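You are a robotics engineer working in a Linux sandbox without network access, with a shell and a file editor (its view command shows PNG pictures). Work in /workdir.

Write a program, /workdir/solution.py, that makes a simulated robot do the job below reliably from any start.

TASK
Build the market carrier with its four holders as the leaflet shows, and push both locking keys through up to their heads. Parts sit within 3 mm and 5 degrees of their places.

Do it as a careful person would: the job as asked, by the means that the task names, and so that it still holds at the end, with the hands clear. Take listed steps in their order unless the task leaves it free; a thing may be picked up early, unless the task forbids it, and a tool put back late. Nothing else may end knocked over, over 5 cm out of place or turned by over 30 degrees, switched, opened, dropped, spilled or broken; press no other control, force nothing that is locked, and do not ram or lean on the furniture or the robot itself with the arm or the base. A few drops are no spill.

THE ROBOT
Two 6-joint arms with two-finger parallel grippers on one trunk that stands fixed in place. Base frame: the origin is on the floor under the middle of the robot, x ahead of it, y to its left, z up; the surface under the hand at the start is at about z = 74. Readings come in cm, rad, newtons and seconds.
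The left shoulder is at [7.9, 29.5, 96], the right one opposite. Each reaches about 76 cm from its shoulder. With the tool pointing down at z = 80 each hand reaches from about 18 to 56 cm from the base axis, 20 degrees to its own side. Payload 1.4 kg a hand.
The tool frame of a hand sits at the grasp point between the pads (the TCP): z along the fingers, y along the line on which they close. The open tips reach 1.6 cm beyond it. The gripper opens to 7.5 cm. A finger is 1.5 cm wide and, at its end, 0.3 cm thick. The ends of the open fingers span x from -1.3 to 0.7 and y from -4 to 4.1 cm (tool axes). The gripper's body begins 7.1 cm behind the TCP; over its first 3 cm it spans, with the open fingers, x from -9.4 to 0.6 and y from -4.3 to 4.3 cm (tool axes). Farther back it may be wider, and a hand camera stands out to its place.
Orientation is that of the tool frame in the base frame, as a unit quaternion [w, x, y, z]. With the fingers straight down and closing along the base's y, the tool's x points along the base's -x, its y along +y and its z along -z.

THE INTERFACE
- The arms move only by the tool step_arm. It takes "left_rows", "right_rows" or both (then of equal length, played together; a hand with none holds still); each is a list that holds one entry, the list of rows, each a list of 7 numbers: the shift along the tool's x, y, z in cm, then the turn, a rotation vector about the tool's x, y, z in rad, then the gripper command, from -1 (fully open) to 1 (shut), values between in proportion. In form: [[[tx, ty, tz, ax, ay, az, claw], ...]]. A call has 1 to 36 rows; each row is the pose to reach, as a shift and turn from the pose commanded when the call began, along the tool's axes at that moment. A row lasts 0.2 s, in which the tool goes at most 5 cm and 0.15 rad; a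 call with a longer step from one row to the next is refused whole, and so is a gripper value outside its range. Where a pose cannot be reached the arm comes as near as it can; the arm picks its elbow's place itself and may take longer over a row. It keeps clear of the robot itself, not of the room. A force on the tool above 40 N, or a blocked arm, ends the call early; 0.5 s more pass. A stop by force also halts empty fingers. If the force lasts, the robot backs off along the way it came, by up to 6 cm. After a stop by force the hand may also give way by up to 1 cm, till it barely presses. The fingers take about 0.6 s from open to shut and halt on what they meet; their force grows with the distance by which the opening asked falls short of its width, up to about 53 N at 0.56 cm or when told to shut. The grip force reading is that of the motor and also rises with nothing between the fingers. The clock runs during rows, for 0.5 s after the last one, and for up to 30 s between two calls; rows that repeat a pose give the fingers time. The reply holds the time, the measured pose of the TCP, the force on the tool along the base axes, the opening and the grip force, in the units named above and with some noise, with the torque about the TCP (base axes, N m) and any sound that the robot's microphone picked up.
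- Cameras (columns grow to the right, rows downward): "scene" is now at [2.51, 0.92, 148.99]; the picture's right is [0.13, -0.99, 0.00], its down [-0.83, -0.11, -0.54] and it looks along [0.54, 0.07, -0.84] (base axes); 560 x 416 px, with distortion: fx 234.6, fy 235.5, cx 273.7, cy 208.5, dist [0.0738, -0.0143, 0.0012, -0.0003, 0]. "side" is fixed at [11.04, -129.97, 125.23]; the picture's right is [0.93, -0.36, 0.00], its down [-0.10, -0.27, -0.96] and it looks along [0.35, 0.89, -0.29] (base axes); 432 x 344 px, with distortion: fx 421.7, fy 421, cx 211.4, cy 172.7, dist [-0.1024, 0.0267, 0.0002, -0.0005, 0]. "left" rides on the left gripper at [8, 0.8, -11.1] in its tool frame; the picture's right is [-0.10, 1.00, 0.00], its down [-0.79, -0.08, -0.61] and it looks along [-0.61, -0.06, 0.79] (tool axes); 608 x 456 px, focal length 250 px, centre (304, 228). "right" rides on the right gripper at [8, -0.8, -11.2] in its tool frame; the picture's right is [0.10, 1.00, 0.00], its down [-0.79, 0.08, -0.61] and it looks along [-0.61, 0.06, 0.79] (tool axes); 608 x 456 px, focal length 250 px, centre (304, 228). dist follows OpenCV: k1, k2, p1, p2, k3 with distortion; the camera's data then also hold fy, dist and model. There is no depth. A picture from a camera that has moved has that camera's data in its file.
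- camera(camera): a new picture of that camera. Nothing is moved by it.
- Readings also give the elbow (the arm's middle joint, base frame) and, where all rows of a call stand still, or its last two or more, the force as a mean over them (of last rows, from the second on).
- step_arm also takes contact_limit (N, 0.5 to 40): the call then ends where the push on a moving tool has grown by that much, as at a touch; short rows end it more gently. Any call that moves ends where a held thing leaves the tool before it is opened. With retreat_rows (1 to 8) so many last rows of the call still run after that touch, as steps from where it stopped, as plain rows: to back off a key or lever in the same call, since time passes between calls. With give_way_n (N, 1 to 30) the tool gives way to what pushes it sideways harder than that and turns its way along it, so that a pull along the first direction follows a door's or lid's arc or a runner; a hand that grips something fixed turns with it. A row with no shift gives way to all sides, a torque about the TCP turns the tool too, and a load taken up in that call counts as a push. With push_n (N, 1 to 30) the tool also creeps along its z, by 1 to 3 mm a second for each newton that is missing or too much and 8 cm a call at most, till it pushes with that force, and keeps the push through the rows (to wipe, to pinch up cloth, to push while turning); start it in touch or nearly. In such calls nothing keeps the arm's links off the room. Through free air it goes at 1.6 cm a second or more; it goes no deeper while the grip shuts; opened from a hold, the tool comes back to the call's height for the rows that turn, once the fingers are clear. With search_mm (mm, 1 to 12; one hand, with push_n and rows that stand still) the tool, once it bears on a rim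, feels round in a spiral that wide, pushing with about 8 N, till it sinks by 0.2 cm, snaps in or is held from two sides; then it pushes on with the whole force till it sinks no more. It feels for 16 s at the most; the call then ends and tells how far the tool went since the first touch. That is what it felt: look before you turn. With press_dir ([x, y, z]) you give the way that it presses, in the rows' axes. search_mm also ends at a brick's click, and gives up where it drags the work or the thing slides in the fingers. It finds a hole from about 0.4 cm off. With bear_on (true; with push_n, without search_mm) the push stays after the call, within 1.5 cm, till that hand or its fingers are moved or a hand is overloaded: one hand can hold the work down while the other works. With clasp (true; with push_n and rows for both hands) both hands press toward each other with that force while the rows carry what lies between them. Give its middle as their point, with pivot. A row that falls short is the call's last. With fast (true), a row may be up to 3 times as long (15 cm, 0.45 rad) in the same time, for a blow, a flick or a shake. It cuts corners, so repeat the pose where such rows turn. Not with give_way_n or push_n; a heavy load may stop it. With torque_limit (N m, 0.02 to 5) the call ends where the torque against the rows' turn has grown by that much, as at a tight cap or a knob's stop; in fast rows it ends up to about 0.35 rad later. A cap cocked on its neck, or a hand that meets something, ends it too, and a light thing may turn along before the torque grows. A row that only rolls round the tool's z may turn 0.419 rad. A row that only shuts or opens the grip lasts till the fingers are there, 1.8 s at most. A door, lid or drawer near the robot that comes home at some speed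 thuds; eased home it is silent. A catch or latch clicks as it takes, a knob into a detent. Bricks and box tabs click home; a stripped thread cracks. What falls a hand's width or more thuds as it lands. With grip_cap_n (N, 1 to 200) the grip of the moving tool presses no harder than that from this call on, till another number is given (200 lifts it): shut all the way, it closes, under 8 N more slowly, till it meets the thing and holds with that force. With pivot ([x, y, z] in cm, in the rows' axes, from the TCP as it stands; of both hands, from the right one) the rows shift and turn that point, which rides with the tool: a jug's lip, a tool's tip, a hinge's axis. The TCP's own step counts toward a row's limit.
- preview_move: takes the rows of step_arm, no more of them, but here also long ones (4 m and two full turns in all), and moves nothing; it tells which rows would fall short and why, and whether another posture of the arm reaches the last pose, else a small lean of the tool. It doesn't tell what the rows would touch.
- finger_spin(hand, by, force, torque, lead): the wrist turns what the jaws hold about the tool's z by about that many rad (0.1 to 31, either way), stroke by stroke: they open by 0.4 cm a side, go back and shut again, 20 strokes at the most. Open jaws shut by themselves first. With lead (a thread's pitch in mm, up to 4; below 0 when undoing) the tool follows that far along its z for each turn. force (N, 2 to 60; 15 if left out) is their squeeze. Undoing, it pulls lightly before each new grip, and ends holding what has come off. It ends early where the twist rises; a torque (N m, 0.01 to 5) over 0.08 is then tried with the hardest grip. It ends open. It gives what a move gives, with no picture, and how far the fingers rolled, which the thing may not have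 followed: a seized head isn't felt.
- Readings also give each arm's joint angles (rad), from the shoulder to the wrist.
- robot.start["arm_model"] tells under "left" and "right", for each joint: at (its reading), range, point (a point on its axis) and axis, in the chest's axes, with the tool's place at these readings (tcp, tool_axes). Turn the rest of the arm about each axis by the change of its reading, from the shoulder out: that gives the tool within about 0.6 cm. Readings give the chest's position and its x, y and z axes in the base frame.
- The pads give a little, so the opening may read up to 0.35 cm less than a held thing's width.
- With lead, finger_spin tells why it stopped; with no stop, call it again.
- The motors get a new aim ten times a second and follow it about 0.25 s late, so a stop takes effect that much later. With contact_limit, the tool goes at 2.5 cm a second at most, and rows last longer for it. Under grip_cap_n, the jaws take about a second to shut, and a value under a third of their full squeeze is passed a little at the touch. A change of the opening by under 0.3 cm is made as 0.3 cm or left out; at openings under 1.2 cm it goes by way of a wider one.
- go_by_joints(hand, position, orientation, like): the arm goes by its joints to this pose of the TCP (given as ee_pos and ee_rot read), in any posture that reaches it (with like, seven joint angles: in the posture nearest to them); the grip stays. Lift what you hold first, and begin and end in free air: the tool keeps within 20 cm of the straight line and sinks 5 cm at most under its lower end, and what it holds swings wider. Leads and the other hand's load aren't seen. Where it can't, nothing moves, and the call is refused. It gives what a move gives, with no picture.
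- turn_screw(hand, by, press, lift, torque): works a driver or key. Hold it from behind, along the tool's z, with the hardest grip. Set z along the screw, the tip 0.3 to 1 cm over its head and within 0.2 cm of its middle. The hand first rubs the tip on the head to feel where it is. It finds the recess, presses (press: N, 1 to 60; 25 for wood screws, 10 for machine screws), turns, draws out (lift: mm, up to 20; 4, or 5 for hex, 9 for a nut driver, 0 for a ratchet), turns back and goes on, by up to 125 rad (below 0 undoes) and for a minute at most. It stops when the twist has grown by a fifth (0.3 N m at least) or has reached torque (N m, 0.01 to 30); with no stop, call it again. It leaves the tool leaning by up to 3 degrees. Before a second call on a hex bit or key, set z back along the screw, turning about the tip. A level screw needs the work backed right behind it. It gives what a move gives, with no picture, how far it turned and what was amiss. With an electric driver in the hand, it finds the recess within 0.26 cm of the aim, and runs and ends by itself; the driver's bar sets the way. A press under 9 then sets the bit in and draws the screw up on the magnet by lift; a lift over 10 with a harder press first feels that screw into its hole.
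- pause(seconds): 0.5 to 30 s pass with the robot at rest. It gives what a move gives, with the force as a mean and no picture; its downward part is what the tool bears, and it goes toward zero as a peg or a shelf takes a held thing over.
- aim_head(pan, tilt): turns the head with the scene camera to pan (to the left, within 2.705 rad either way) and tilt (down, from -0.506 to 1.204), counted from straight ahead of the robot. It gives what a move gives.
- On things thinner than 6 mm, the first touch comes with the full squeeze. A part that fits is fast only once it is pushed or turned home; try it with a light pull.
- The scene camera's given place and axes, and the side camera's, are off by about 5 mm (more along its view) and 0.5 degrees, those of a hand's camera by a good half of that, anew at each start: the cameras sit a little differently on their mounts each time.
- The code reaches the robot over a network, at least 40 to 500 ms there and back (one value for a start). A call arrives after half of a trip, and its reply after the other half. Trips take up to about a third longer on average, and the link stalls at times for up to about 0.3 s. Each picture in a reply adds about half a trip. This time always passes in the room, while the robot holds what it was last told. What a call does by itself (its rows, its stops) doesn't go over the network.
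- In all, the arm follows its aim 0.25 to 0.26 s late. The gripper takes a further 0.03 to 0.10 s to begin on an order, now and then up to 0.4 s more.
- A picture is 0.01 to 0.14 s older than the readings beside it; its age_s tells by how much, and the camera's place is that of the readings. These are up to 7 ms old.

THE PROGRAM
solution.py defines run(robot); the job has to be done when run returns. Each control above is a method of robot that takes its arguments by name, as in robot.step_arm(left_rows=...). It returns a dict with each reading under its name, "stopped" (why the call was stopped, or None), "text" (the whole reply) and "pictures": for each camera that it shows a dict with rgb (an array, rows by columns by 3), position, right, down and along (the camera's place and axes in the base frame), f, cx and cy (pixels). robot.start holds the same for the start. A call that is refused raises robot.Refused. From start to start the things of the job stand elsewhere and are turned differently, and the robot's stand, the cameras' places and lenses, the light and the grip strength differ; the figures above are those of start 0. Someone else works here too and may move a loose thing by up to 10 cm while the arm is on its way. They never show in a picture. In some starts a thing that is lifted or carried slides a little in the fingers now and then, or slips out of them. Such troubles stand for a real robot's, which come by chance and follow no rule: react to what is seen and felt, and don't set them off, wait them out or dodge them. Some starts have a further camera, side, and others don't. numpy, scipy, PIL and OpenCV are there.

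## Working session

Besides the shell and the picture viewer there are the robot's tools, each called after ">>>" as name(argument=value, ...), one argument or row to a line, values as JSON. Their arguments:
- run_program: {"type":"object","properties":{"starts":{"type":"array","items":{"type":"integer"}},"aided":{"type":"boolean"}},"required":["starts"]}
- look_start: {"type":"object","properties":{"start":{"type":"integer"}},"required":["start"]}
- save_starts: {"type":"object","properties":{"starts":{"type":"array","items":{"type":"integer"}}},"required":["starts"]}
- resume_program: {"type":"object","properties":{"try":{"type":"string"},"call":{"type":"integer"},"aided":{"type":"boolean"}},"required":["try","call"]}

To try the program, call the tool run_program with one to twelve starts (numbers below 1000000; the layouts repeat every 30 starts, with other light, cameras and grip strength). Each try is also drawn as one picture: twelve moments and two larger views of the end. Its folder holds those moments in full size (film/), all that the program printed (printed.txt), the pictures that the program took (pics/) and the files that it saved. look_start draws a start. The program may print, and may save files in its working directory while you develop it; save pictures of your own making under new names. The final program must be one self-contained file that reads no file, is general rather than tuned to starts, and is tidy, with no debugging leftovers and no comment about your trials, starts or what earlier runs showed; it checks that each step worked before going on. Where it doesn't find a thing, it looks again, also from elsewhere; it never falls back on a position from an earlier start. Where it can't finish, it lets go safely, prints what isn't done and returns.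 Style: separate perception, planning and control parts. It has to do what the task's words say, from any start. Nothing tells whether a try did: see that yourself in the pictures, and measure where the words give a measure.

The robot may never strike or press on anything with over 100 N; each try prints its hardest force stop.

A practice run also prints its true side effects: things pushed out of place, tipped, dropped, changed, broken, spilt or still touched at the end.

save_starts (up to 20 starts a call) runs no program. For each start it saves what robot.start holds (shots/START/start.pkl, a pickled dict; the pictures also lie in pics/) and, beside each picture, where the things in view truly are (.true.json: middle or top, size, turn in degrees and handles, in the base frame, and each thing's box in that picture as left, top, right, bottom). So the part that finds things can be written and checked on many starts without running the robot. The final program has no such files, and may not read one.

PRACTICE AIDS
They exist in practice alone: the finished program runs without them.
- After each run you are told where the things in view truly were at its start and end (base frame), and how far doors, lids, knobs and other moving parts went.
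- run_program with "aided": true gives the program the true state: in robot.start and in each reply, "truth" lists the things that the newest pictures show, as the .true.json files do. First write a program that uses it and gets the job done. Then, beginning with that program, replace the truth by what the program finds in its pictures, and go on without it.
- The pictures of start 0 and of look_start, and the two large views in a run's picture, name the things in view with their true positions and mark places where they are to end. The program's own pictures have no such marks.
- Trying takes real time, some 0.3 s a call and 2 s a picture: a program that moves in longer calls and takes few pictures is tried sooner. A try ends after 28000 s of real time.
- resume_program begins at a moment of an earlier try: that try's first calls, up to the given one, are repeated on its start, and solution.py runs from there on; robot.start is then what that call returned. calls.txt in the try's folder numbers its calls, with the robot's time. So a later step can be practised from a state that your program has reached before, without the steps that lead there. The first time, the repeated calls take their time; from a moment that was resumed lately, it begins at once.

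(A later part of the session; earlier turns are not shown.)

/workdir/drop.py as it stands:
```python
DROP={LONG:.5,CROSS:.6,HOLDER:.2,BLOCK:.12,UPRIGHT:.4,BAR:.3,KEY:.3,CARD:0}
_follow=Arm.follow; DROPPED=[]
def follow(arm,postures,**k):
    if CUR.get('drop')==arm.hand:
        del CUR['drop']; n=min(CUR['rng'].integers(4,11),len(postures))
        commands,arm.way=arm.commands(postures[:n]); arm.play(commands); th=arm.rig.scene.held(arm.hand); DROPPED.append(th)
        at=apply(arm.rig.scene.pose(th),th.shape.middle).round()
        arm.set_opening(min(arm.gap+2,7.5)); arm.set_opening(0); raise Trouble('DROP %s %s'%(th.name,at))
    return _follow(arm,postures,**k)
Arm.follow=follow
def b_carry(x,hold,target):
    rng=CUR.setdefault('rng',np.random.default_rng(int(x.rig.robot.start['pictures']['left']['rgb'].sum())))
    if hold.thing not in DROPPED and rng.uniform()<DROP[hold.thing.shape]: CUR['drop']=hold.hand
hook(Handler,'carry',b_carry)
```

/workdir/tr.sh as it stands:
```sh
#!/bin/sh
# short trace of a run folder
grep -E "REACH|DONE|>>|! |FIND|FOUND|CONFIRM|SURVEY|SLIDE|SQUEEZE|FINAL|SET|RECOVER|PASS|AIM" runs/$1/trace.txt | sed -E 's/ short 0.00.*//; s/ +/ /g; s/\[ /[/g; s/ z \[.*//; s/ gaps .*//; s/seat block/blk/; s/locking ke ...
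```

>>> run_program(
  starts=[30,31,32,33,34,35,36,39],
  aided=true,
)

```text
start 30: the program ran to its end; ended at 1317 s after 682 calls; force stops 0; side effects: cr key0 is still touched; picture: runs/032_start30/film.png
truly, at the start (base frame, cm): carrier floor middle [58.6, -2.7, 74.9], turned -90.0 degrees; long divider middle [55.4, -25.8, 77.4], turned -7.0 degrees; long divider middle [54.8, -30.0, 77.4], turned -7.0 degrees; long divider middle [54.3, -34.2, 77.4], turned -7.0 degrees; cross divider middle [53.7, -38.3, 77.0], turned -7.0 degrees; carrier upright middle [70.7, -43.1, 85.3], turned -15.0 degrees; locking key middle [35.8, -15.2, 74.9], turned 160.0 degrees; carrier upright middle [51.1, -50.9, 85.3], turned 61.0 degrees; locking key middle [35.5, 3.9, 74.9], turned 4.0 degrees; handle bar middle [41.7, -4.7, 74.8], turned -90.0 degrees; stall card middle [39.8, -30.2, 77.9], turned -97.0 degrees; seat block middle [38.0, 35.9, 75.6], turned -81.0 degrees; market holder middle [50.1, 31.7, 81.9], turned 19.0 degrees; seat block middle [45.4, 46.3, 75.6], turned 162.0 degrees; market holder middle [49.3, 18.3, 81.9], turned 3.0 degrees; seat block middle [37.1, 22.7, 75.6], turned 172.0 degrees
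truly, at the end (base frame, cm): 
Mishap: DROP handle bar [ 43. -10.  82.]
Mishap: a thing was not where it had been
Mishap: the right arm was stopped
Mishap: a pose is out of the right arm's reach
Mishap: no clear path for the right arm
Mishap: DROP long divider [ 57. -24.  82.]
Mishap: DROP long divider [ 55. -23.  87.]
Mishap: a long divider stands askew
Mishap: DROP long divider [ 52. -18.  86.]
Mishap: a long divider stands askew
Mishap: the long divider's seat is out of reach
Mishap: the long divider's seat is out of reach
Mishap: the long divider's seat is out of reach
Mishap: the long divider's seat is out of reach
Mishap: the long divider's seat is out of reach
Mishap: the long divider's seat is out of reach
Mishap: the long divider's seat is out of reach
Not finished: the long divider's seat is out of reach. Still to be fitted: long divider, long divider, cross divider, holder, holder, holder, holder, upright, upright, handle bar, locking key, locking key, stall card.
calls 682 t 1313.4

start 31: the program ran to its end; ended at 2247 s after 1161 calls; force stops 0; side effects: none; picture: runs/032_start31/film.png
truly, at the start (base frame, cm): carrier floor middle [51.7, 4.8, 74.9], turned -90.0 degrees; long divider middle [43.1, -15.4, 77.4], turned 0.0 degrees; long divider middle [43.1, -19.6, 77.4], turned 0.0 degrees; long divider middle [43.1, -23.8, 77.4], turned 0.0 degrees; cross divider middle [43.1, -28.0, 77.0], turned 0.0 degrees; carrier upright middle [61.2, -38.5, 85.3], turned -14.0 degrees; locking key middle [28.4, 15.2, 74.9], turned 33.0 degrees; carrier upright middle [53.8, -41.2, 85.3], turned 158.0 degrees; locking key middle [28.7, -1.5, 74.9], turned 10.0 degrees; handle bar middle [35.0, 7.1, 74.8], turned -88.0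 degrees; stall card middle [28.3, -21.7, 77.9], turned -90.0 degrees; seat block middle [59.4, 43.9, 75.6], turned -68.0 degrees; market holder middle [47.9, 41.3, 81.9], turned -2.0 degrees; seat block middle [38.4, 44.3, 75.6], turned 19.0 degrees; market holder middle [44.5, 26.4, 81.9], turned -18.0 degrees; seat block middle [36.4, 52.9, 75.6], turned 40.0 degrees
truly, at the end (base frame, cm): carrier floor middle [46.2, 3.8, 74.9], turned -89.0 degrees; long divider middle [55.6, 3.9, 77.4], turned -89.0 degrees; long divider middle [46.0, 4.6, 76.2], turned -90.0 degrees; long divider middle [35.8, 5.1, 76.2], turned 88.0 degrees; cross divider middle [36.7, -46.8, 76.0], turned 2.0 degrees; carrier upright middle [61.2, -38.5, 85.3], turned -14.0 degrees; locking key middle [28.4, 15.2, 74.9], turned 33.0 degrees; carrier upright middle [53.8, -41.2, 85.3], turned 158.0 degrees; locking key middle [28.7, -1.5, 74.9], turned 10.0 degrees; handle bar middle [29.0, 44.4, 74.8], turned 96.0 degrees; stall card middle [28.2, -21.8, 77.9], turned -90.0 degrees; seat block middle [41.1, 9.4, 76.4], turned -89.0 degrees; market holder middle [47.9, 41.3, 81.9], turned -2.0 degrees; seat block middle [41.3, -1.8, 76.4], turned -89.0 degrees; market holder middle [44.5, 26.4, 81.9], turned -18.0 degrees; seat block middle [51.1, 9.5, 76.4], turned 90.0 degrees
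Mishap: the left arm was stopped
Mishap: DROP handle bar [41.  2. 91.]
Mishap: DROP seat block [36.  6. 80.]
Mishap: DROP long divider [ 47. -12.  82.]
Mishap: the right arm was stopped
Mishap: DROP long divider [ 47. -12.  85.]
Mishap: DROP cross divider [ 47. -23.  82.]
Mishap: a pose is out of the right arm's reach
Mishap: a pose is out of the right arm's reach
Mishap: a pose is out of the right arm's reach
Mishap: a long divider stands askew
Mishap: a long divider stands askew
Mishap: no way to take the long divider
Mishap: no way to take the long divider
Mishap: no way to take the long divider
Not finished: no way to take the long divider. Still to be fitted: long divider, cross divider, holder, holder, holder, holder, upright, upright, handle bar, locking key, locking key, stall card.
calls 1161 t 2243.3

start 32: the program ran to its end; ended at 1531 s after 746 calls; force stops 0; side effects: none; picture: runs/032_start32/film.png
truly, at the start (base frame, cm): carrier floor middle [41.5, 7.9, 74.9], turned -93.0 degrees; long divider middle [37.8, -13.1, 77.4], turned 0.0 degrees; long divider middle [37.8, -17.3, 77.4], turned 0.0 degrees; long divider middle [37.8, -21.5, 77.4], turned 0.0 degrees; cross divider middle [37.8, -25.7, 77.0], turned 0.0 degrees; carrier upright middle [54.5, -29.1, 85.3], turned 101.0 degrees; locking key middle [19.0, 14.1, 74.9], turned -51.0 degrees; carrier upright middle [50.9, -40.3, 85.3], turned -132.0 degrees; locking key middle [19.3, 22.3, 74.9], turned 97.0 degrees; handle bar middle [25.6, 6.5, 74.8], turned -90.0 degrees; stall card middle [23.0, -19.4, 77.9], turned -90.0 degrees; seat block middle [69.3, 42.9, 75.6], turned -99.0 degrees; market holder middle [37.4, 44.7, 81.9], turned 11.0 degrees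; seat block middle [26.5, 27.8, 75.6], turned -94.0 degrees; market holder middle [36.7, 29.1, 81.9], turned 0.0 degrees; seat block middle [25.5, 47.7, 75.6], turned 55.0 degrees
truly, at the end (base frame, cm): carrier floor middle [41.5, 7.9, 74.9], turned -93.0 degrees; long divider middle [50.9, 7.4, 77.4], turned -93.0 degrees; long divider middle [42.4, -8.3, 74.4], turned -3.0 degrees; long divider middle [41.5, 7.8, 77.4], turned -93.0 degrees; cross divider middle [37.8, -25.7, 77.0], turned 0.0 degrees; carrier upright middle [54.5, -29.1, 85.3], turned 101.0 degrees; locking key middle [25.5, 25.6, 74.9], turned 178.0 degrees; carrier upright middle [50.9, -40.3, 85.3], turned -132.0 degrees; locking key middle [41.5, 40.0, 74.9], turned -156.0 degrees; handle bar middle [25.6, 6.5, 74.8], turned -90.0 degrees; stall card middle [23.0, -19.4, 77.9], turned -90.0 degrees; seat block middle [36.2, 2.6, 76.4], turned -93.0 degrees; market holder middle [23.9, 41.1, 81.9], turned 176.0 degrees; seat block middle [46.8, 13.2, 76.4], turned -93.0 degrees; market holder middle [36.7, 29.1, 81.9], turned 0.0 degrees; seat block middle [46.2, 2.0, 76.4], turned 87.0 degrees
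Mishap: DROP seat block [26. 46. 85.]
Mishap: DROP seat block [25. 39. 84.]
Mishap: no clear path for the left arm
Mishap: no clear path for the left arm
Mishap: DROP long divider [44. -4. 84.]
Mishap: DROP long divider [ 41. -11.  87.]
Mishap: DROP long divider [ 41. -15.  90.]
Mishap: no way to take the long divider
Mishap: no way to take the long divider
Mishap: no way to take the long divider
Mishap: no way to take the long divider
Mishap: no way to take the long divider
Mishap: no way to take the long divider
Mishap: no way to take the long divider
Mishap: no way to take the long divider
Mishap: no way to take the long divider
Not finished: no way to take the long divider. Still to be fitted: long divider, cross divider, holder, holder, holder, holder, upright, upright, handle bar, locking key, locking key, stall card.
calls 746 t 1436.0

start 33: the program ran to its end; ended at 1693 s after 835 calls; force stops 0; side effects: none; picture: runs/032_start33/film.png
truly, at the start (base frame, cm): carrier floor middle [52.5, 0.6, 74.9], turned -91.0 degrees; long divider middle [50.2, -19.9, 77.4], turned -1.0 degrees; long divider middle [50.2, -24.1, 77.4], turned -1.0 degrees; long divider middle [50.1, -28.3, 77.4], turned -1.0 degrees; cross divider middle [50.0, -32.5, 77.0], turned -1.0 degrees; carrier upright middle [46.6, -45.9, 85.3], turned 55.0 degrees; locking key middle [28.0, 17.2, 74.9], turned -160.0 degrees; carrier upright middle [44.8, -16.5, 85.3], turned 89.0 degrees; locking key middle [29.4, -19.0, 74.9], turned -40.0 degrees; handle bar middle [37.4, 2.6, 74.8], turned -88.0 degrees; stall card middle [35.3, -25.9, 77.9], turned -91.0 degrees; seat block middle [32.4, 36.4, 75.6], turned 168.0 degrees; market holder middle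 [45.8, 40.5, 81.9], turned -5.0 degrees; seat block middle [30.3, 44.7, 75.6], turned 114.0 degrees; market holder middle [47.5, 26.2, 81.9], turned -5.0 degrees; seat block middle [50.5, 51.3, 75.6], turned 154.0 degrees
truly, at the end (base frame, cm): carrier floor middle [46.0, 1.5, 74.9], turned -90.0 degrees; long divider middle [36.7, 1.5, 77.4], turned -90.0 degrees; long divider middle [55.1, 1.5, 77.4], turned 90.0 degrees; long divider middle [47.7, 0.9, 77.4], turned -90.0 degrees; cross divider middle [50.1, -32.8, 77.0], turned 3.0 degrees; carrier upright middle [46.6, -45.9, 85.3], turned 55.0 degrees; locking key middle [28.0, 17.2, 74.9], turned -160.0 degrees; carrier upright middle [44.8, -16.5, 85.3], turned 89.0 degrees; locking key middle [29.4, -19.0, 74.9], turned -40.0 degrees; handle bar middle [28.7, -38.0, 74.8], turned 89.0 degrees; stall card middle [35.0, -27.2, 77.9], turned -87.0 degrees; seat block middle [51.0, -4.1, 76.4], turned 90.0 degrees; market holder middle [41.2, 40.2, 81.9], turned -101.0 degrees; seat block middle [41.0, -4.1, 76.4], turned -91.0 degrees; market holder middle [47.5, 26.2, 81.9], turned -5.0 degrees; seat block middle [41.1, 7.1, 76.4], turned -90.0 degrees
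Mishap: DROP handle bar [41. -4. 88.]
Mishap: DROP holder [40. 43. 86.]
Mishap: DROP long divider [ 56. -28.  91.]
Mishap: DROP long divider [ 54. -23.  87.]
Mishap: DROP long divider [ 50. -24.  91.]
Mishap: a long divider stands askew
Mishap: the long divider jams in the carrier floor
Mishap: the long divider was not where it had been
Mishap: a long divider stands askew
Mishap: the long divider's seat is out of reach
Mishap: the long divider's seat is out of reach
Mishap: the long divider's seat is out of reach
Mishap: the long divider's seat is out of reach
Not finished: the long divider's seat is out of reach. Still to be fitted: long divider, long divider, cross divider, holder, holder, holder, holder, upright, upright, handle bar, locking key, locking key, stall card.
calls 835 t 1691.1

start 34: the program ran to its end; ended at 1656 s after 848 calls; force stops 0; side effects: none; picture: runs/032_start34/film.png
truly, at the start (base frame, cm): carrier floor middle [57.3, 2.4, 74.9], turned -84.0 degrees; long divider middle [54.4, -19.4, 77.4], turned -4.0 degrees; long divider middle [54.1, -23.6, 77.4], turned -4.0 degrees; long divider middle [53.8, -27.8, 77.4], turned -4.0 degrees; cross divider middle [53.5, -32.0, 77.0], turned -4.0 degrees; carrier upright middle [53.5, -44.0, 85.3], turned 98.0 degrees; locking key middle [32.8, -7.4, 74.9], turned 27.0 degrees; carrier upright middle [69.2, -17.8, 85.3], turned 177.0 degrees; locking key middle [33.9, 19.4, 74.9], turned 155.0 degrees; handle bar middle [39.7, 1.0, 74.8], turned -87.0 degrees; stall card middle [39.1, -24.6, 77.9], turned -94.0 degrees; seat block middle [35.4, 28.6, 75.6], turned -7.0 degrees; market holder middle [48.0, 38.3, 81.9], turned -7.0 degrees; seat block middle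 [37.6, 37.1, 75.6], turned -115.0 degrees; market holder middle [45.4, 24.8, 81.9], turned -17.0 degrees; seat block middle [62.8, 48.7, 75.6], turned -30.0 degrees
truly, at the end (base frame, cm): carrier floor middle [47.5, 6.8, 74.9], turned -93.0 degrees; long divider middle [56.9, 6.2, 77.4], turned -93.0 degrees; long divider middle [47.5, 6.8, 77.4], turned 87.0 degrees; long divider middle [38.1, 7.3, 77.4], turned 87.0 degrees; cross divider middle [47.5, 6.7, 77.8], turned -3.0 degrees; carrier upright middle [53.5, -44.0, 85.3], turned 98.0 degrees; locking key middle [32.8, -7.4, 74.9], turned 27.0 degrees; carrier upright middle [69.2, -17.8, 85.3], turned 177.0 degrees; locking key middle [33.9, 19.4, 74.9], turned 155.0 degrees; handle bar middle [45.1, -50.3, 74.8], turned -177.0 degrees; stall card middle [39.1, -24.6, 77.9], turned -94.0 degrees; seat block middle [52.8, 12.1, 76.4], turned -93.0 degrees; market holder middle [52.6, 12.0, 83.7], turned -4.0 degrees; seat block middle [52.2, 1.0, 76.4], turned -93.0 degrees; market holder middle [52.0, 1.1, 83.7], turned -3.0 degrees; seat block middle [42.2, 1.5, 76.4], turned -94.0 degrees
Mishap: DROP handle bar [46. -3. 84.]
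Mishap: DROP seat block [60. 47. 89.]
Mishap: DROP long divider [ 56. -18.  88.]
Mishap: DROP cross divider [ 53. -10.  84.]
Mishap: no clear path for the left arm
Mishap: no clear path for the left arm
Mishap: no clear path for the left arm
Mishap: no clear path for the left arm
Mishap: no clear path for the left arm
Mishap: no clear path for the left arm
Mishap: no clear path for the left arm
Mishap: no clear path for the left arm
Mishap: no clear path for the left arm
Not finished: no clear path for the left arm. Still to be fitted: holder, upright, upright, handle bar, locking key, locking key, stall card.
calls 848 t 1656.0

start 35: the program ran to its end; ended at 3006 s after 1457 calls; force stops 0; side effects: none; picture: runs/032_start35/film.png
truly, at the start (base frame, cm): carrier floor middle [45.9, 1.5, 74.9], turned -85.0 degrees; long divider middle [43.4, -17.9, 77.4], turned -4.0 degrees; long divider middle [43.2, -22.1, 77.4], turned -4.0 degrees; long divider middle [42.9, -26.3, 77.4], turned -4.0 degrees; cross divider middle [42.7, -30.5, 77.0], turned -4.0 degrees; carrier upright middle [45.5, -43.6, 85.3], turned -104.0 degrees; locking key middle [25.6, 9.5, 74.9], turned -90.0 degrees; carrier upright middle [39.1, -43.4, 85.3], turned -24.0 degrees; locking key middle [24.2, -0.5, 74.9], turned -128.0 degrees; handle bar middle [30.6, 1.5, 74.8], turned -90.0 degrees; stall card middle [28.2, -23.3, 77.9], turned -94.0 degrees; seat block middle [24.3, 36.2, 75.6], turned 156.0 degrees; market holder middle [36.1, 36.2, 81.9], turned 21.0 degrees; seat block middle [49.5, 37.7, 75.6], turned -92.0 degrees; market holder middle [39.5, 23.2, 81.9], turned -6.0 degrees; seat block middle [32.9, 48.0, 75.6], turned 29.0 degrees
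truly, at the end (base frame, cm): carrier floor middle [45.9, 1.5, 74.9], turned -85.0 degrees; long divider middle [55.2, 2.3, 77.4], turned 95.0 degrees; long divider middle [45.9, 1.5, 77.4], turned 95.0 degrees; long divider middle [36.5, 0.7, 77.4], turned 95.0 degrees; cross divider middle [45.8, 1.5, 77.8], turned 5.0 degrees; carrier upright middle [44.8, 13.3, 85.8], turned -85.0 degrees; locking key middle [44.8, 13.0, 96.2], turned 95.0 degrees; carrier upright middle [46.9, -10.2, 85.8], turned 95.0 degrees; locking key middle [46.9, -9.9, 96.2], turned -85.0 degrees; handle bar middle [45.8, 1.5, 94.4], turned -85.0 degrees; stall card middle [45.9, 1.5, 96.7], turned -85.0 degrees; seat block middle [40.4, 6.7, 76.4], turned 94.0 degrees; market holder middle [50.2, 7.4, 83.7], turned 6.0 degrees; seat block middle [41.3, -4.5, 76.4], turned -85.0 degrees; market holder middle [41.2, -4.3, 83.7], turned 5.0 degrees; seat block middle [50.3, 7.6, 76.4], turned -85.0 degrees
Mishap: DROP seat block [50. 38. 88.]
Mishap: DROP long divider [ 49. -12.  83.]
Mishap: DROP upright [ 38. -40. 100.]
Mishap: DROP upright [ 43. -43.  78.]
Mishap: DROP handle bar [29.  1. 95.]
Mishap: a thing was not where it had been
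Mishap: the locking key has not stayed in its seat
calls 1457 t 3006.2

start 36: the program ran to its end; ended at 1080 s after 503 calls; force stops 0; side effects: none; picture: runs/032_start36/film.png
truly, at the start (base frame, cm): carrier floor middle [46.0, 1.5, 74.9], turned -90.0 degrees; long divider middle [43.0, -17.9, 77.4], turned -1.0 degrees; long divider middle [42.9, -22.1, 77.4], turned -1.0 degrees; long divider middle [42.9, -26.3, 77.4], turned -1.0 degrees; cross divider middle [42.8, -30.5, 77.0], turned -1.0 degrees; carrier upright middle [41.5, -46.3, 85.3], turned 114.0 degrees; locking key middle [24.4, 29.2, 74.9], turned -176.0 degrees; carrier upright middle [61.1, -29.9, 85.3], turned 13.0 degrees; locking key middle [25.0, -8.2, 74.9], turned 4.0 degrees; handle bar middle [30.7, 13.1, 74.8], turned -89.0 degrees; stall card middle [28.1, -24.0, 77.9], turned -91.0 degrees; seat block middle [32.5, 42.1, 75.6], turned -176.0 degrees; market holder middle [42.0, 38.9, 81.9], turned -12.0 degrees; seat block middle [33.3, 32.5, 75.6], turned -90.0 degrees; market holder middle [40.3, 22.6, 81.9], turned -9.0 degrees; seat block middle [40.2, 49.6, 75.6], turned -146.0 degrees
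truly, at the end (base frame, cm): carrier floor middle [46.0, 1.5, 74.9], turned -90.0 degrees; long divider middle [55.8, 1.5, 77.4], turned -90.0 degrees; long divider middle [46.8, -14.5, 78.4], turned 42.0 degrees; long divider middle [42.9, -26.3, 77.4], turned -1.0 degrees; cross divider middle [42.8, -30.5, 77.0], turned -1.0 degrees; carrier upright middle [41.5, -46.3, 85.3], turned 114.0 degrees; locking key middle [24.4, 29.2, 74.9], turned -176.0 degrees; carrier upright middle [61.1, -29.9, 85.3], turned 13.0 degrees; locking key middle [25.0, -8.2, 74.9], turned 4.0 degrees; handle bar middle [30.6, 13.1, 74.8], turned -89.0 degrees; stall card middle [28.1, -24.0, 77.9], turned -91.0 degrees; seat block middle [51.0, 7.1, 76.4], turned -90.0 degrees; market holder middle [47.0, 39.5, 81.9], turned 4.0 degrees; seat block middle [41.0, 7.1, 76.4], turned -90.0 degrees; market holder middle [40.3, 22.6, 81.9], turned -9.0 degrees; seat block middle [41.0, -4.1, 76.4], turned 90.0 degrees
Mishap: DROP seat block [35.  6. 80.]
Mishap: DROP long divider [ 49. -14.  84.]
Mishap: DROP long divider [ 46. -13.  87.]
Mishap: a long divider stands askew
Mishap: the long divider's seat is out of reach
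Mishap: the long divider's seat is out of reach
Mishap: the long divider's seat is out of reach
Mishap: the long divider's seat is out of reach
Mishap: the long divider's seat is out of reach
Mishap: the long divider's seat is out of reach
Mishap: the long divider's seat is out of reach
Not finished: the long divider's seat is out of reach. Still to be fitted: long divider, long divider, long divider, cross divider, holder, holder, holder, holder, upright, upright, handle bar, locking key, locking key, stall card.
calls 503 t 1074.4

start 39: the program ran to its end; ended at 2213 s after 1130 calls; force stops 0; side effects: none; picture: runs/032_start39/film.png
truly, at the start (base frame, cm): carrier floor middle [51.9, 8.0, 74.9], turned -87.0 degrees; long divider middle [51.4, -13.5, 77.4], turned -4.0 degrees; long divider middle [51.0, -17.7, 77.4], turned -4.0 degrees; long divider middle [50.7, -21.9, 77.4], turned -4.0 degrees; cross divider middle [50.4, -26.1, 77.0], turned -4.0 degrees; carrier upright middle [31.4, -30.4, 85.3], turned -16.0 degrees; locking key middle [30.4, 11.8, 74.9], turned 51.0 degrees; carrier upright middle [42.2, -38.6, 85.3], turned -131.0 degrees; locking key middle [28.6, 3.0, 74.9], turned 170.0 degrees; handle bar middle [36.3, 6.4, 74.8], turned -92.0 degrees; stall card middle [36.1, -18.7, 77.9], turned -94.0 degrees; seat block middle [38.0, 30.5, 75.6], turned 9.0 degrees; market holder middle [46.3, 41.2, 81.9], turned 1.0 degrees; seat block middle [33.7, 44.6, 75.6], turned -8.0 degrees; market holder middle [47.1, 29.2, 81.9], turned 1.0 degrees; seat block middle [42.9, 52.9, 75.6], turned -136.0 degrees
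truly, at the end (base frame, cm): carrier floor middle [46.0, 6.4, 74.9], turned -87.0 degrees; long divider middle [55.4, 6.9, 77.4], turned -87.0 degrees; long divider middle [46.0, 6.5, 77.4], turned 93.0 degrees; long divider middle [36.6, 5.9, 77.4], turned 93.0 degrees; cross divider middle [46.0, 6.5, 77.8], turned 3.0 degrees; carrier upright middle [45.3, 18.2, 85.8], turned 93.0 degrees; locking key middle [45.4, 17.9, 96.2], turned 93.0 degrees; carrier upright middle [46.6, -5.4, 85.8], turned -87.0 degrees; locking key middle [46.6, -5.1, 96.1], turned -87.0 degrees; handle bar middle [46.0, 6.4, 94.4], turned -87.0 degrees; stall card middle [46.0, 6.3, 96.7], turned -87.0 degrees; seat block middle [40.7, 11.8, 76.4], turned -87.0 degrees; market holder middle [51.1, 1.2, 83.7], turned 3.0 degrees; seat block middle [51.3, 1.1, 76.4], turned -87.0 degrees; market holder middle [50.5, 12.4, 83.7], turned 3.0 degrees; seat block middle [41.3, 0.6, 76.4], turned 93.0 degrees
Mishap: DROP handle bar [41.  3. 84.]
Mishap: DROP cross divider [ 52. -20.  82.]
Mishap: DROP holder [ 58.  35. 102.]
Mishap: DROP locking key [29.  1. 88.]
calls 1130 t 2213.2
```

```bash
cd /workdir; for s in 30 31; do echo "== $s"; ./tr.sh 032_start$s 150 | grep -vE "^RECOVER|^ AIM #[0-9]+ (left|right) \[[^]]*\]$|^FIND|FOUND" | uniq | head -75; done
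```

```text
== 30

SURVEY #41 missing [] off [] least seen [(5, 'block'), (6, 'block')]
#41 handle bar [42.1 -5. 76.2] right c1.26 w3.4 [0. 0. 1.3] SET [33.1 -43.1 74. ] up1
 ! 56 None {'heard': 'thud'}
>> Mishap: DROP handle bar [43. -10. 82.]
 CONFIRM? handle bar [40.1 -7.8 74.8] up [0. 0. -1.]
 CONFIRMED True [39.2, -9.1, 74.8] -106.0 180 [74.0, 75.6]
#77 handle bar [39.7 -9.4 75.8] right c3.73 w3.4 [0. 0. 0.6]
 CONFIRM? key [77.4 -13.2 77.5] up [-0.19 -0.65 0.74]
 CONFIRMED True
>> Mishap: a thing was not where it had been
#109 handle bar [39.7 -9.4 75.8] right c3.71 w3.4 [0. 0. 0.6] SET [33.5 -43. 75.6] up-1
#139 key [34.5 4.3 76.8] left c0.86 w1.9 [-1. 0. 2.2] SET [34.1 46.5 74. ] up1
SLIDE [47. -6.2 74. ]
#166 carrier floor [50.5 -8.6 76.7] right c0.46 w4.3 [-5.6 8.7 2. ]
#184 blk [34.8 12.5 77. ] right c1.67 w4.4 [0. 0. 2.4]
 ! 198 stopped in row 5 (right hand): the held thing left the tool; the commanded pose is now the measured one {'stopped in row 5 (right hand)': 'the 
>> Mishap: the right arm was stopped
 CONFIRM? blk [34.7 11.7 75.6] up [0. 0. 1.]
 CONFIRMED True
#220 blk [34.2 11.4 77. ] right c1.65 w4.4 [0. 0. 2.4] ok1
#256 blk [37.4 22. 76.8] right c1.81 w5.3 [0. 0. 2.4] ok1
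#291 blk [37.5 36. 76.8] left c1.95 w5.3 [0. 0. 2.4]
 AIM #299 left [35. 35. 79.] ok1
#333 blk [45.4 46. 77. ] left c2.07 w5.3 [0. 0. 2.4] ok1
#370 key [75.7 -12. 77.9] right c10.34 w1.8 [-1. -1.3 0.9]
>> Mishap: a pose is out of the right arm's reach
#385 key [76. -12.4 77.9] right c14.54 w1.8 [-1. -1.3 0.9]
>> Mishap: no clear path for the right arm
#391 long [56.9 -25.9 79.1] right c2.38 w0.8 [1.6 0. 3.7]
>> Mishap: DROP long [57. -24. 82.]
 CONFIRM? long [57.5 -21.1 75.7] up [-0.01 -0.81 0.59]
 CONFIRMED True
#431 long [63.9 -20.1 76.8] right c6.26 w0.8 [7. 0. 3.7] SET [33.7 -1.1 74. ] up1
#463 long [33.6 -3.4 78.1] right c1.88 w0.8 [-1.6 0. 3.7] ok1
#503 long [52.8 -33.9 79.2] right c0.72 w0.8 [-1.6 0. 3.7]
>> Mishap: DROP long [55. -23. 87.]
 CONFIRM? long [52.7 -22.5 76.7] up [0.04 1. -0.05]
 CONFIRMED True
#541 long [49.3 -23.8 78.3] right c3.74 w4.8 [-3. -0.9 2.4]
 PASS [39.7 6.9 99.6] w0.8 c7.9 [7. 0. 3.7] ok1
>> Mishap: a long stands askew
#603 long [57.2 -8.9 79. ] right c2.18 w0.8 [-1.6 0. 3.7] ok1
#636 long [53.4 -29.7 79.2] right c0.67 w0.8 [-1.6 0. 3.7]
>> Mishap: DROP long [52. -18. 86.]
 CONFIRM? long [51.1 -16.3 79.7] up [-0.2 0.86 0.48]
 CONFIRMED True
>> Mishap: a long stands askew
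>> Mishap: the long's seat is out of reach
>> Not finished: the long's seat is out of reach. Still to be fitted: long divider, long divider, cross divider, holder, holder, holder, holder, uprig
>> calls 682 t 1313.4

== 31

SURVEY #40 missing [] off [] least seen [(5, 'g key'), (6, 'g key')]
#40 blk [30.7 31.1 76.5] right c1.53 w4.4 [0. 0. 2.1] SET [36.2 -44.5 74. ] up1
#72 handle bar [34.9 7.1 76.2] left c1.15 w3.4 [0. 0. 1.3] SET [28.4 42.8 74. ] up1
 ! 88 stopped in row 6 (left hand): the held thing left the tool; the commanded pose is now the measured one {'stopped in row 6 (left hand)': 'the hel
>> Mishap: the left arm was stopped
 CONFIRM? handle bar [35.7 3.3 74.8] up [0. 0. 1.]
 CONFIRMED True [35.9, 3.5, 74.8] -78.0 0 [74.0, 75.6]
#109 handle bar [35.7 3.6 76.2] left c1.18 w3.4 [0. 0. 1.3] SET [28.5 44.5 74. ] up1
>> Mishap: DROP handle bar [41. 2. 91.]
 CONFIRM? handle bar [41.9 1.5 76.6] up [-0. 0.01 1. ]
 CONFIRMED True [42.1, 1.7, 76.6] -74.0 0 [75.8, 77.4]
#147 handle bar [41.8 1.9 77.9] left c1.30 w3.4 [0. 0. 1.4] SET [28.9 44.3 74. ] up1
SLIDE [45. 2.6 74. ]
#176 carrier floor [42.8 -0.4 76.6] left c0.31 w4.3 [-5.6 8.7 2. ]
#194 blk [35.8 -45. 77. ] right c1.66 w4.4 [0. 0. 2.4]
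 AIM #198 right [38. -45. 86.] ok1
#235 blk [36. 52.6 76.8] left c0.56 w4.4 [0. 0. 2.1]
 AIM #238 right [35. -30. 116.] SET [27.9 6.3 74. ] up1
#263 blk [27.8 6.4 76.9] left c1.78 w4.4 [0. 0. 2.1] ok1
#304 blk [37.7 44. 76.8] left c1.72 w4.4 [0. 0. 2.4] ok1
#350 blk [59.1 44.3 76.7] left c6.07 w4.4 [0. 0. 2.1]
 AIM #355 left [59. 43. 92.] SET [28. 5.4 74. ] up1
#381 blk [27.9 5.5 76.9] left c1.03 w4.4 [0. 0. 2.1]
>> Mishap: DROP blk [36. 6. 80.]
 CONFIRM? blk [29.1 6.2 75.6] up [0. 0. 1.]
 CONFIRMED True [29.2, 6.3, 75.6] 8.0 0 [74.0, 77.2]
#420 blk [28.9 6.1 76.9] left c1.02 w4.4 [0. 0. 2.1] ok1
#453 long [43.8 -15.7 79. ] left c2.50 w0.8 [-1.6 0. 3.7]
>> Mishap: DROP long [47. -12. 82.]
 CONFIRM? long [47.2 -13.6 76.8] up [0.03 0.98 0.18]
 CONFIRMED True [47.4, -13.3, 76.8] -6.0 80 [75.8, 77.8]
#491 long [53.8 -14. 78.3] right c4.19 w4.8 [-7. -0.8 2.4]
 ! 505 stopped in row 7 (right hand): the held thing left the tool; the commanded pose is now the measured one {'stopped in row 7 (right hand)': 'the 
>> Mishap: the right arm was stopped
 CONFIRM? long [47.9 -13. 75.7] up [0.02 0.82 -0.58]
 CONFIRMED True [48.0, -12.3, 75.9] 0.0 46 [73.9, 77.8]
#526 long [56.5 -14.1 77.1] right c4.34 w0.8 [-9. 0. 1.2]
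 PASS [45.5 -7.7 100.4] w0.8 c7.8 [1.6 0. 3.7]
 AIM #569 left [56. 5. 85.] ok1
#591 long [40.7 -20. 79.2] right c0.77 w0.8 [-1.6 0. 3.7]
>> Mishap: DROP long [47. -12. 85.]
 CONFIRM? long [47.4 -12. 76.5] up [-0.01 -1. -0.08]
 CONFIRMED True [47.5, -11.6, 76.6] 12.0 95 [75.8, 77.4]
#632 long [40.4 -13.4 78.4] left c4.37 w4.8 [7. 0.8 2.4]
 PASS [43.6 -1.3 99.5] w0.8 c6.3 [-1.6 0. 3.7] ok1
#694 long [43.9 -24.2 79.2] right c0.70 w0.8 [1.6 0. 3.7] ok1
#738 cross [39.7 -28.4 78.6] right c1.14 w0.7 [2.6 0. 3. ]
>> Mishap: DROP cross [47. -23. 82.]
 CONFIRM? cross [46. -23.5 78.4] up [0.01 -0.06 1. ]
 CONFIRMED True [46.3, -23.0, 78.4] -1.0 0 [76.4, 80.4]
#777 cross [48. -23.4 79.9] right c1.06 w0.7 [-2.6 0. 3. ]
>> Mishap: a pose is out of the right arm's reach
#870 cross [35.8 -45.1 77.6] right c0.86 w0.7 [2.6 0. 3. ]
>> Mishap: a pose is out of the right arm's reach
#997 cross [34.7 -46.9 77.6] right c0.85 w0.7 [2.6 0. 3. ]
>> Mishap: a pose is out of the right arm's reach
>> Mishap: a long stands askew
#1116 long [56. -5.9 79.2] right c3.26 w0.8 [-9. 0. 3.7] ok1
>> Mishap: a long stands askew
>> Mishap: no way to take the long
>> Not finished: no way to take the long. Still to be fitted: long divider, cross divider, holder, holder, holder, holder, upright, upright, handle ba
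>> calls 1161 t 2243.3
```

```bash
cd /workdir && ls -ld --time-style=+%H:%M runs/029* runs/03* | awk '{print $6,$7}' | tr '\n' ' '; ls -l --time-style=+%H:%M drop.py | awk '{print $6}'; sed -n '/REACH #541/,/REACH #636/p' runs/032_start30/trace.txt | cut -c1-140 | sed -n '8,80p'
```

```text
11:04 runs/029_start1 11:39 runs/029_start2 11:44 runs/029_start20 11:56 runs/029_start29 12:20 runs/030_start1 12:25 runs/031_start1 13:16 runs/032_start30 13:53 runs/032_start31 13:18 runs/032_start32 13:21 runs/032_start33 13:20 runs/032_start34 14:11 runs/032_start35 13:03 runs/032_start36 13:44 runs/032_start39 12:30
    o227r 83/101 fl 175/202 #555
    held [-0.8 0.0 0.8|0.9 0.0 0.0] gap 4.68
  PASS [39.7  6.9 99.6] w0.8 c7.9 [7.  0.  3.7]
    o228r 77/97 fl 23/25 #557
    o229s 26/32 fl 49/58 #558
    o230r 86/100 fl - #560
    o231s 33/38 fl 26/32 #561
    o232r 85/97 fl - #563
    o233l 30/40 fl - #564
    o234r 84/97 fl - #566
    o235l 60/91 fl - #567
    o236l 53/62 fl - #573
    o237r 82/103 fl - #574
    held [-1.1 0.2 -1.3|1.7 -0.1 0.4] gap 0.66
  INSERT [ 0. -0.  1.] z [-0.  -0.3 -1. ]
    o238l 46/57 fl 248/271 #577 [3.1 -11.5 113.6|-11.9 6.4 -7.0]  
    o239s 28/33 fl 71/85 #578 [3.1 -11.6 113.3|-11.9 6.2 -7.0]  
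    o240l 51/58 fl 227/236 #580 [2.7 -0.9 48.5|-0.1 0.3 0.3]  
    o241s 33/37 fl 76/93 #581 [2.9 -0.9 47.9|-0.1 -0.1 0.3]  
    o242l 52/59 fl 229/237 #583 [2.8 -1.1 48.2|-0.1 0.2 0.4]  
    o243r 95/124 fl 236/254 #584 [2.5 -1.2 47.2|-0.1 -0.4 0.5]  
   try 1
    o244l 49/58 fl 211/225 #586 [2.3 -3.1 20.9|-11.9 -3.6 -0.5]  
    o245r 118/145 fl 228/244 #587 [1.9 -3.3 20.9|-12.1 -3.4 -0.5]  
    start #592 [3.2 -3.2 20.4|-12.1 -3.6 -0.2]  
    o246l 33/44 fl 177/190 #594 [-0.1 -0.6 0.0|-0.2 -0.3 0.0]  
    o247r 92/104 fl 193/210 #595 [-0.4 -0.6 0.0|-0.3 -0.1 0.1]  
    worked True #595 [-0.4 -0.6 0.0|-0.3 -0.1 0.1]  F[-5.  1.  5.]
    o248l 79/82 fl 232/250 #599 [-0.0 0.1 -0.0|-0.3 0.1 -0.0]  
    o249r 102/120 fl 188/207 #600 [-0.2 0.0 -0.1|-0.3 -0.0 -0.1]  
  DONE long divider tries 1 short 0.00
>> Mishap: a long divider stands askew
RECOVER #600
    o250s 13/16 fl 79/96 #603
REACH #603 t1175 long divider [57.2 -8.9 79. ] right c2.18 w0.8 [-1.6  0.   3.7] z [ 0.1  0.7 -0.7]
    o251s 24/26 fl 80/97 #604
    o252r 69/76 fl 187/205 #606
    o253s 24/26 fl 78/97 #607
    o254r 47/64 fl 135/149 #609
    o255s 18/20 fl 77/95 #610
    at [-0.5 -0.3 -0.3|0.0 -0.2 -0.2]
    o256r 49/62 fl 104/113 #615
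    held [-0.3 0.0 0.9|-1.0 -0.2 0.8] gap 0.66
  INSERT [ 0.  -9.4  1. ] z [ 0.   0.7 -0.7]
    o257r 52/63 fl 126/136 #617 [11.1 -6.1 55.9|-6.9 0.2 0.7]  
    o258s 25/28 fl 84/102 #618 [10.8 -6.1 56.0|-6.9 0.2 0.7]  
    o259r 50/64 fl 135/143 #620 [2.0 0.2 45.9|-0.3 0.1 0.3]  
    o260s 21/23 fl 82/102 #621 [1.8 0.2 46.1|-0.3 -0.0 0.3]  
    o261r 49/64 fl 133/144 #623 [1.9 0.3 46.0|-0.3 0.1 0.2]  
    o262l 85/120 fl 167/185 #624 [1.3 0.2 46.2|-0.3 0.1 0.2]  
   try 1
    o263r 50/63 fl 49/56 #626 [0.5 -4.0 18.2|-11.6 -2.9 -0.9]  
    o264l 85/117 fl 140/151 #627 [1.0 -3.9 18.4|-11.5 -3.1 -0.9]  
    start #628 [3.3 -3.1 19.3|-12.0 -3.8 -0.2]  
    o265r 20/32 fl 55/65 #630 [0.5 0.8 0.3|0.3 -0.3 0.2]  
    o266l 71/80 fl 70/79 #631 [-0.2 0.8 0.1|0.4 -0.1 0.3]  
    worked True #631 [-0.2 0.8 0.1|0.4 -0.1 0.3]  F[-9. -2.  6.]
    o267r 70/89 fl 117/140 #635 [-0.0 -0.2 -0.0|-0.3 -0.3 0.1]  
    o268l 100/109 fl 90/99 #636 [-0.2 -0.2 0.0|-0.3 -0.2 0.2]  
  DONE long divider tries 1 short 0.00
REACH #636 t1219 long divider [ 53.4 -29.7  79.2] right c0.67 w0.8 [-1.6  0.   3.7] z [ 0.5 -0.1 -0.9]
```

```bash
cd /workdir && ls && wc -l src/*.py && ls tries 2>/dev/null | tail -5; cat tr.sh; cat cat.py
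```

```text
b1.py
b2.py
b3.py
b4.py
bak
c2.py
c3.py
cal0.py
cal2.pkl
cams6.pkl
cams6b.pkl
cat.py
chk.py
ctl0.py
d1.py
d2.py
d3.py
d4.py
dev.py
devdrop.py
dfit.py
dims.py
drop.py
e.py
ed.py
ed1.py
ed10.py
ed11.py
ed12.py
ed13.py
ed14.py
ed15.py
ed16.py
ed17.py
ed18.py
ed19.py
ed2.py
ed20.py
ed21.py
ed22.py
ed3.py
ed4.py
ed5.py
ed6.py
ed7.py
ed8.py
ed9.py
edit.py
exp_base.py
fake.py
fl1.py
fl2.py
gr.py
grmodel.py
h1.py
h2.py
k1.py
kfit.py
kfit2.py
kin.py
l1.py
l2.py
lag2.py
lagscan.py
lib.py
lift.py
lint.py
log.pkl
m1.py
m2.py
m3.py
m4.py
m5.py
main0.py
mc.py
mca.txt
mcb.txt
mkexp.sh
mont.py
off.py
ov.py
p1.py
p2.py
p3.py
p4.py
p4a.txt
p4b.txt
p5.py
p6.py
p7.py
p8.py
p8a.txt
p8b.txt
pics
plot.py
q1.py
q2.py
q3.py
q4.py
q5.py
q6.py
q7.py
room.py
rs.py
runs
s1.py
s2.py
s3.py
shots
sol_survey.py
solution.py
src
start0
sv.py
sw1.py
sw2.py
t.py
t1.py
t2.py
t3.py
tools.py
tr.sh
trace.pkl
up.py
v
v.jpg
w.sh
   119 src/a_geometry.py
   174 src/b_arm.py
    97 src/c0_shape.py
   183 src/c1_kit.py
   220 src/d0_vision.py
   230 src/d1_scene.py
   292 src/d2_finder.py
    86 src/d3_stock.py
   149 src/e0_collision.py
   112 src/e1_grasps.py
   128 src/e1b_seats.py
   455 src/e2_planner.py
   219 src/f0_arm.py
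   169 src/g0_survey.py
   174 src/g1_handling.py
   168 src/g2_fitting.py
   288 src/g3_job.py
  3263 total
#!/bin/sh
# short trace of a run folder
grep -E "REACH|DONE|>>|! |FIND|FOUND|CONFIRM|SURVEY|SLIDE|SQUEEZE|FINAL|SET|RECOVER|PASS|AIM" runs/$1/trace.txt | sed -E 's/ short 0.00.*//; s/ +/ /g; s/\[ /[/g; s/ z \[.*//; s/ gaps .*//; s/seat block/blk/; s/locking key/key/; s/ divider//; s/REACH //; s/ t[0-9]+ / /' | awk '/^ DONE/{printf " ok%s", $NF; next} /^ SET/{printf "%s",$0; next} {printf "\n%s",$0}' | cut -c1-${2:-170}; echo
import glob,sys
def source(upto='z'):
    return '\n\n'.join(open(f).read().strip('\n')+'\n' for f in sorted(glob.glob('/workdir/src/*.py')) if f.split('/')[-1]<upto)
if __name__=='__main__':
    open('/workdir/lib.py','w').write(source())
    extra=''.join('\n\n'+open(f).read() for f in sys.argv[1:])
    open('/workdir/solution.py','w').write(source()+extra)
```

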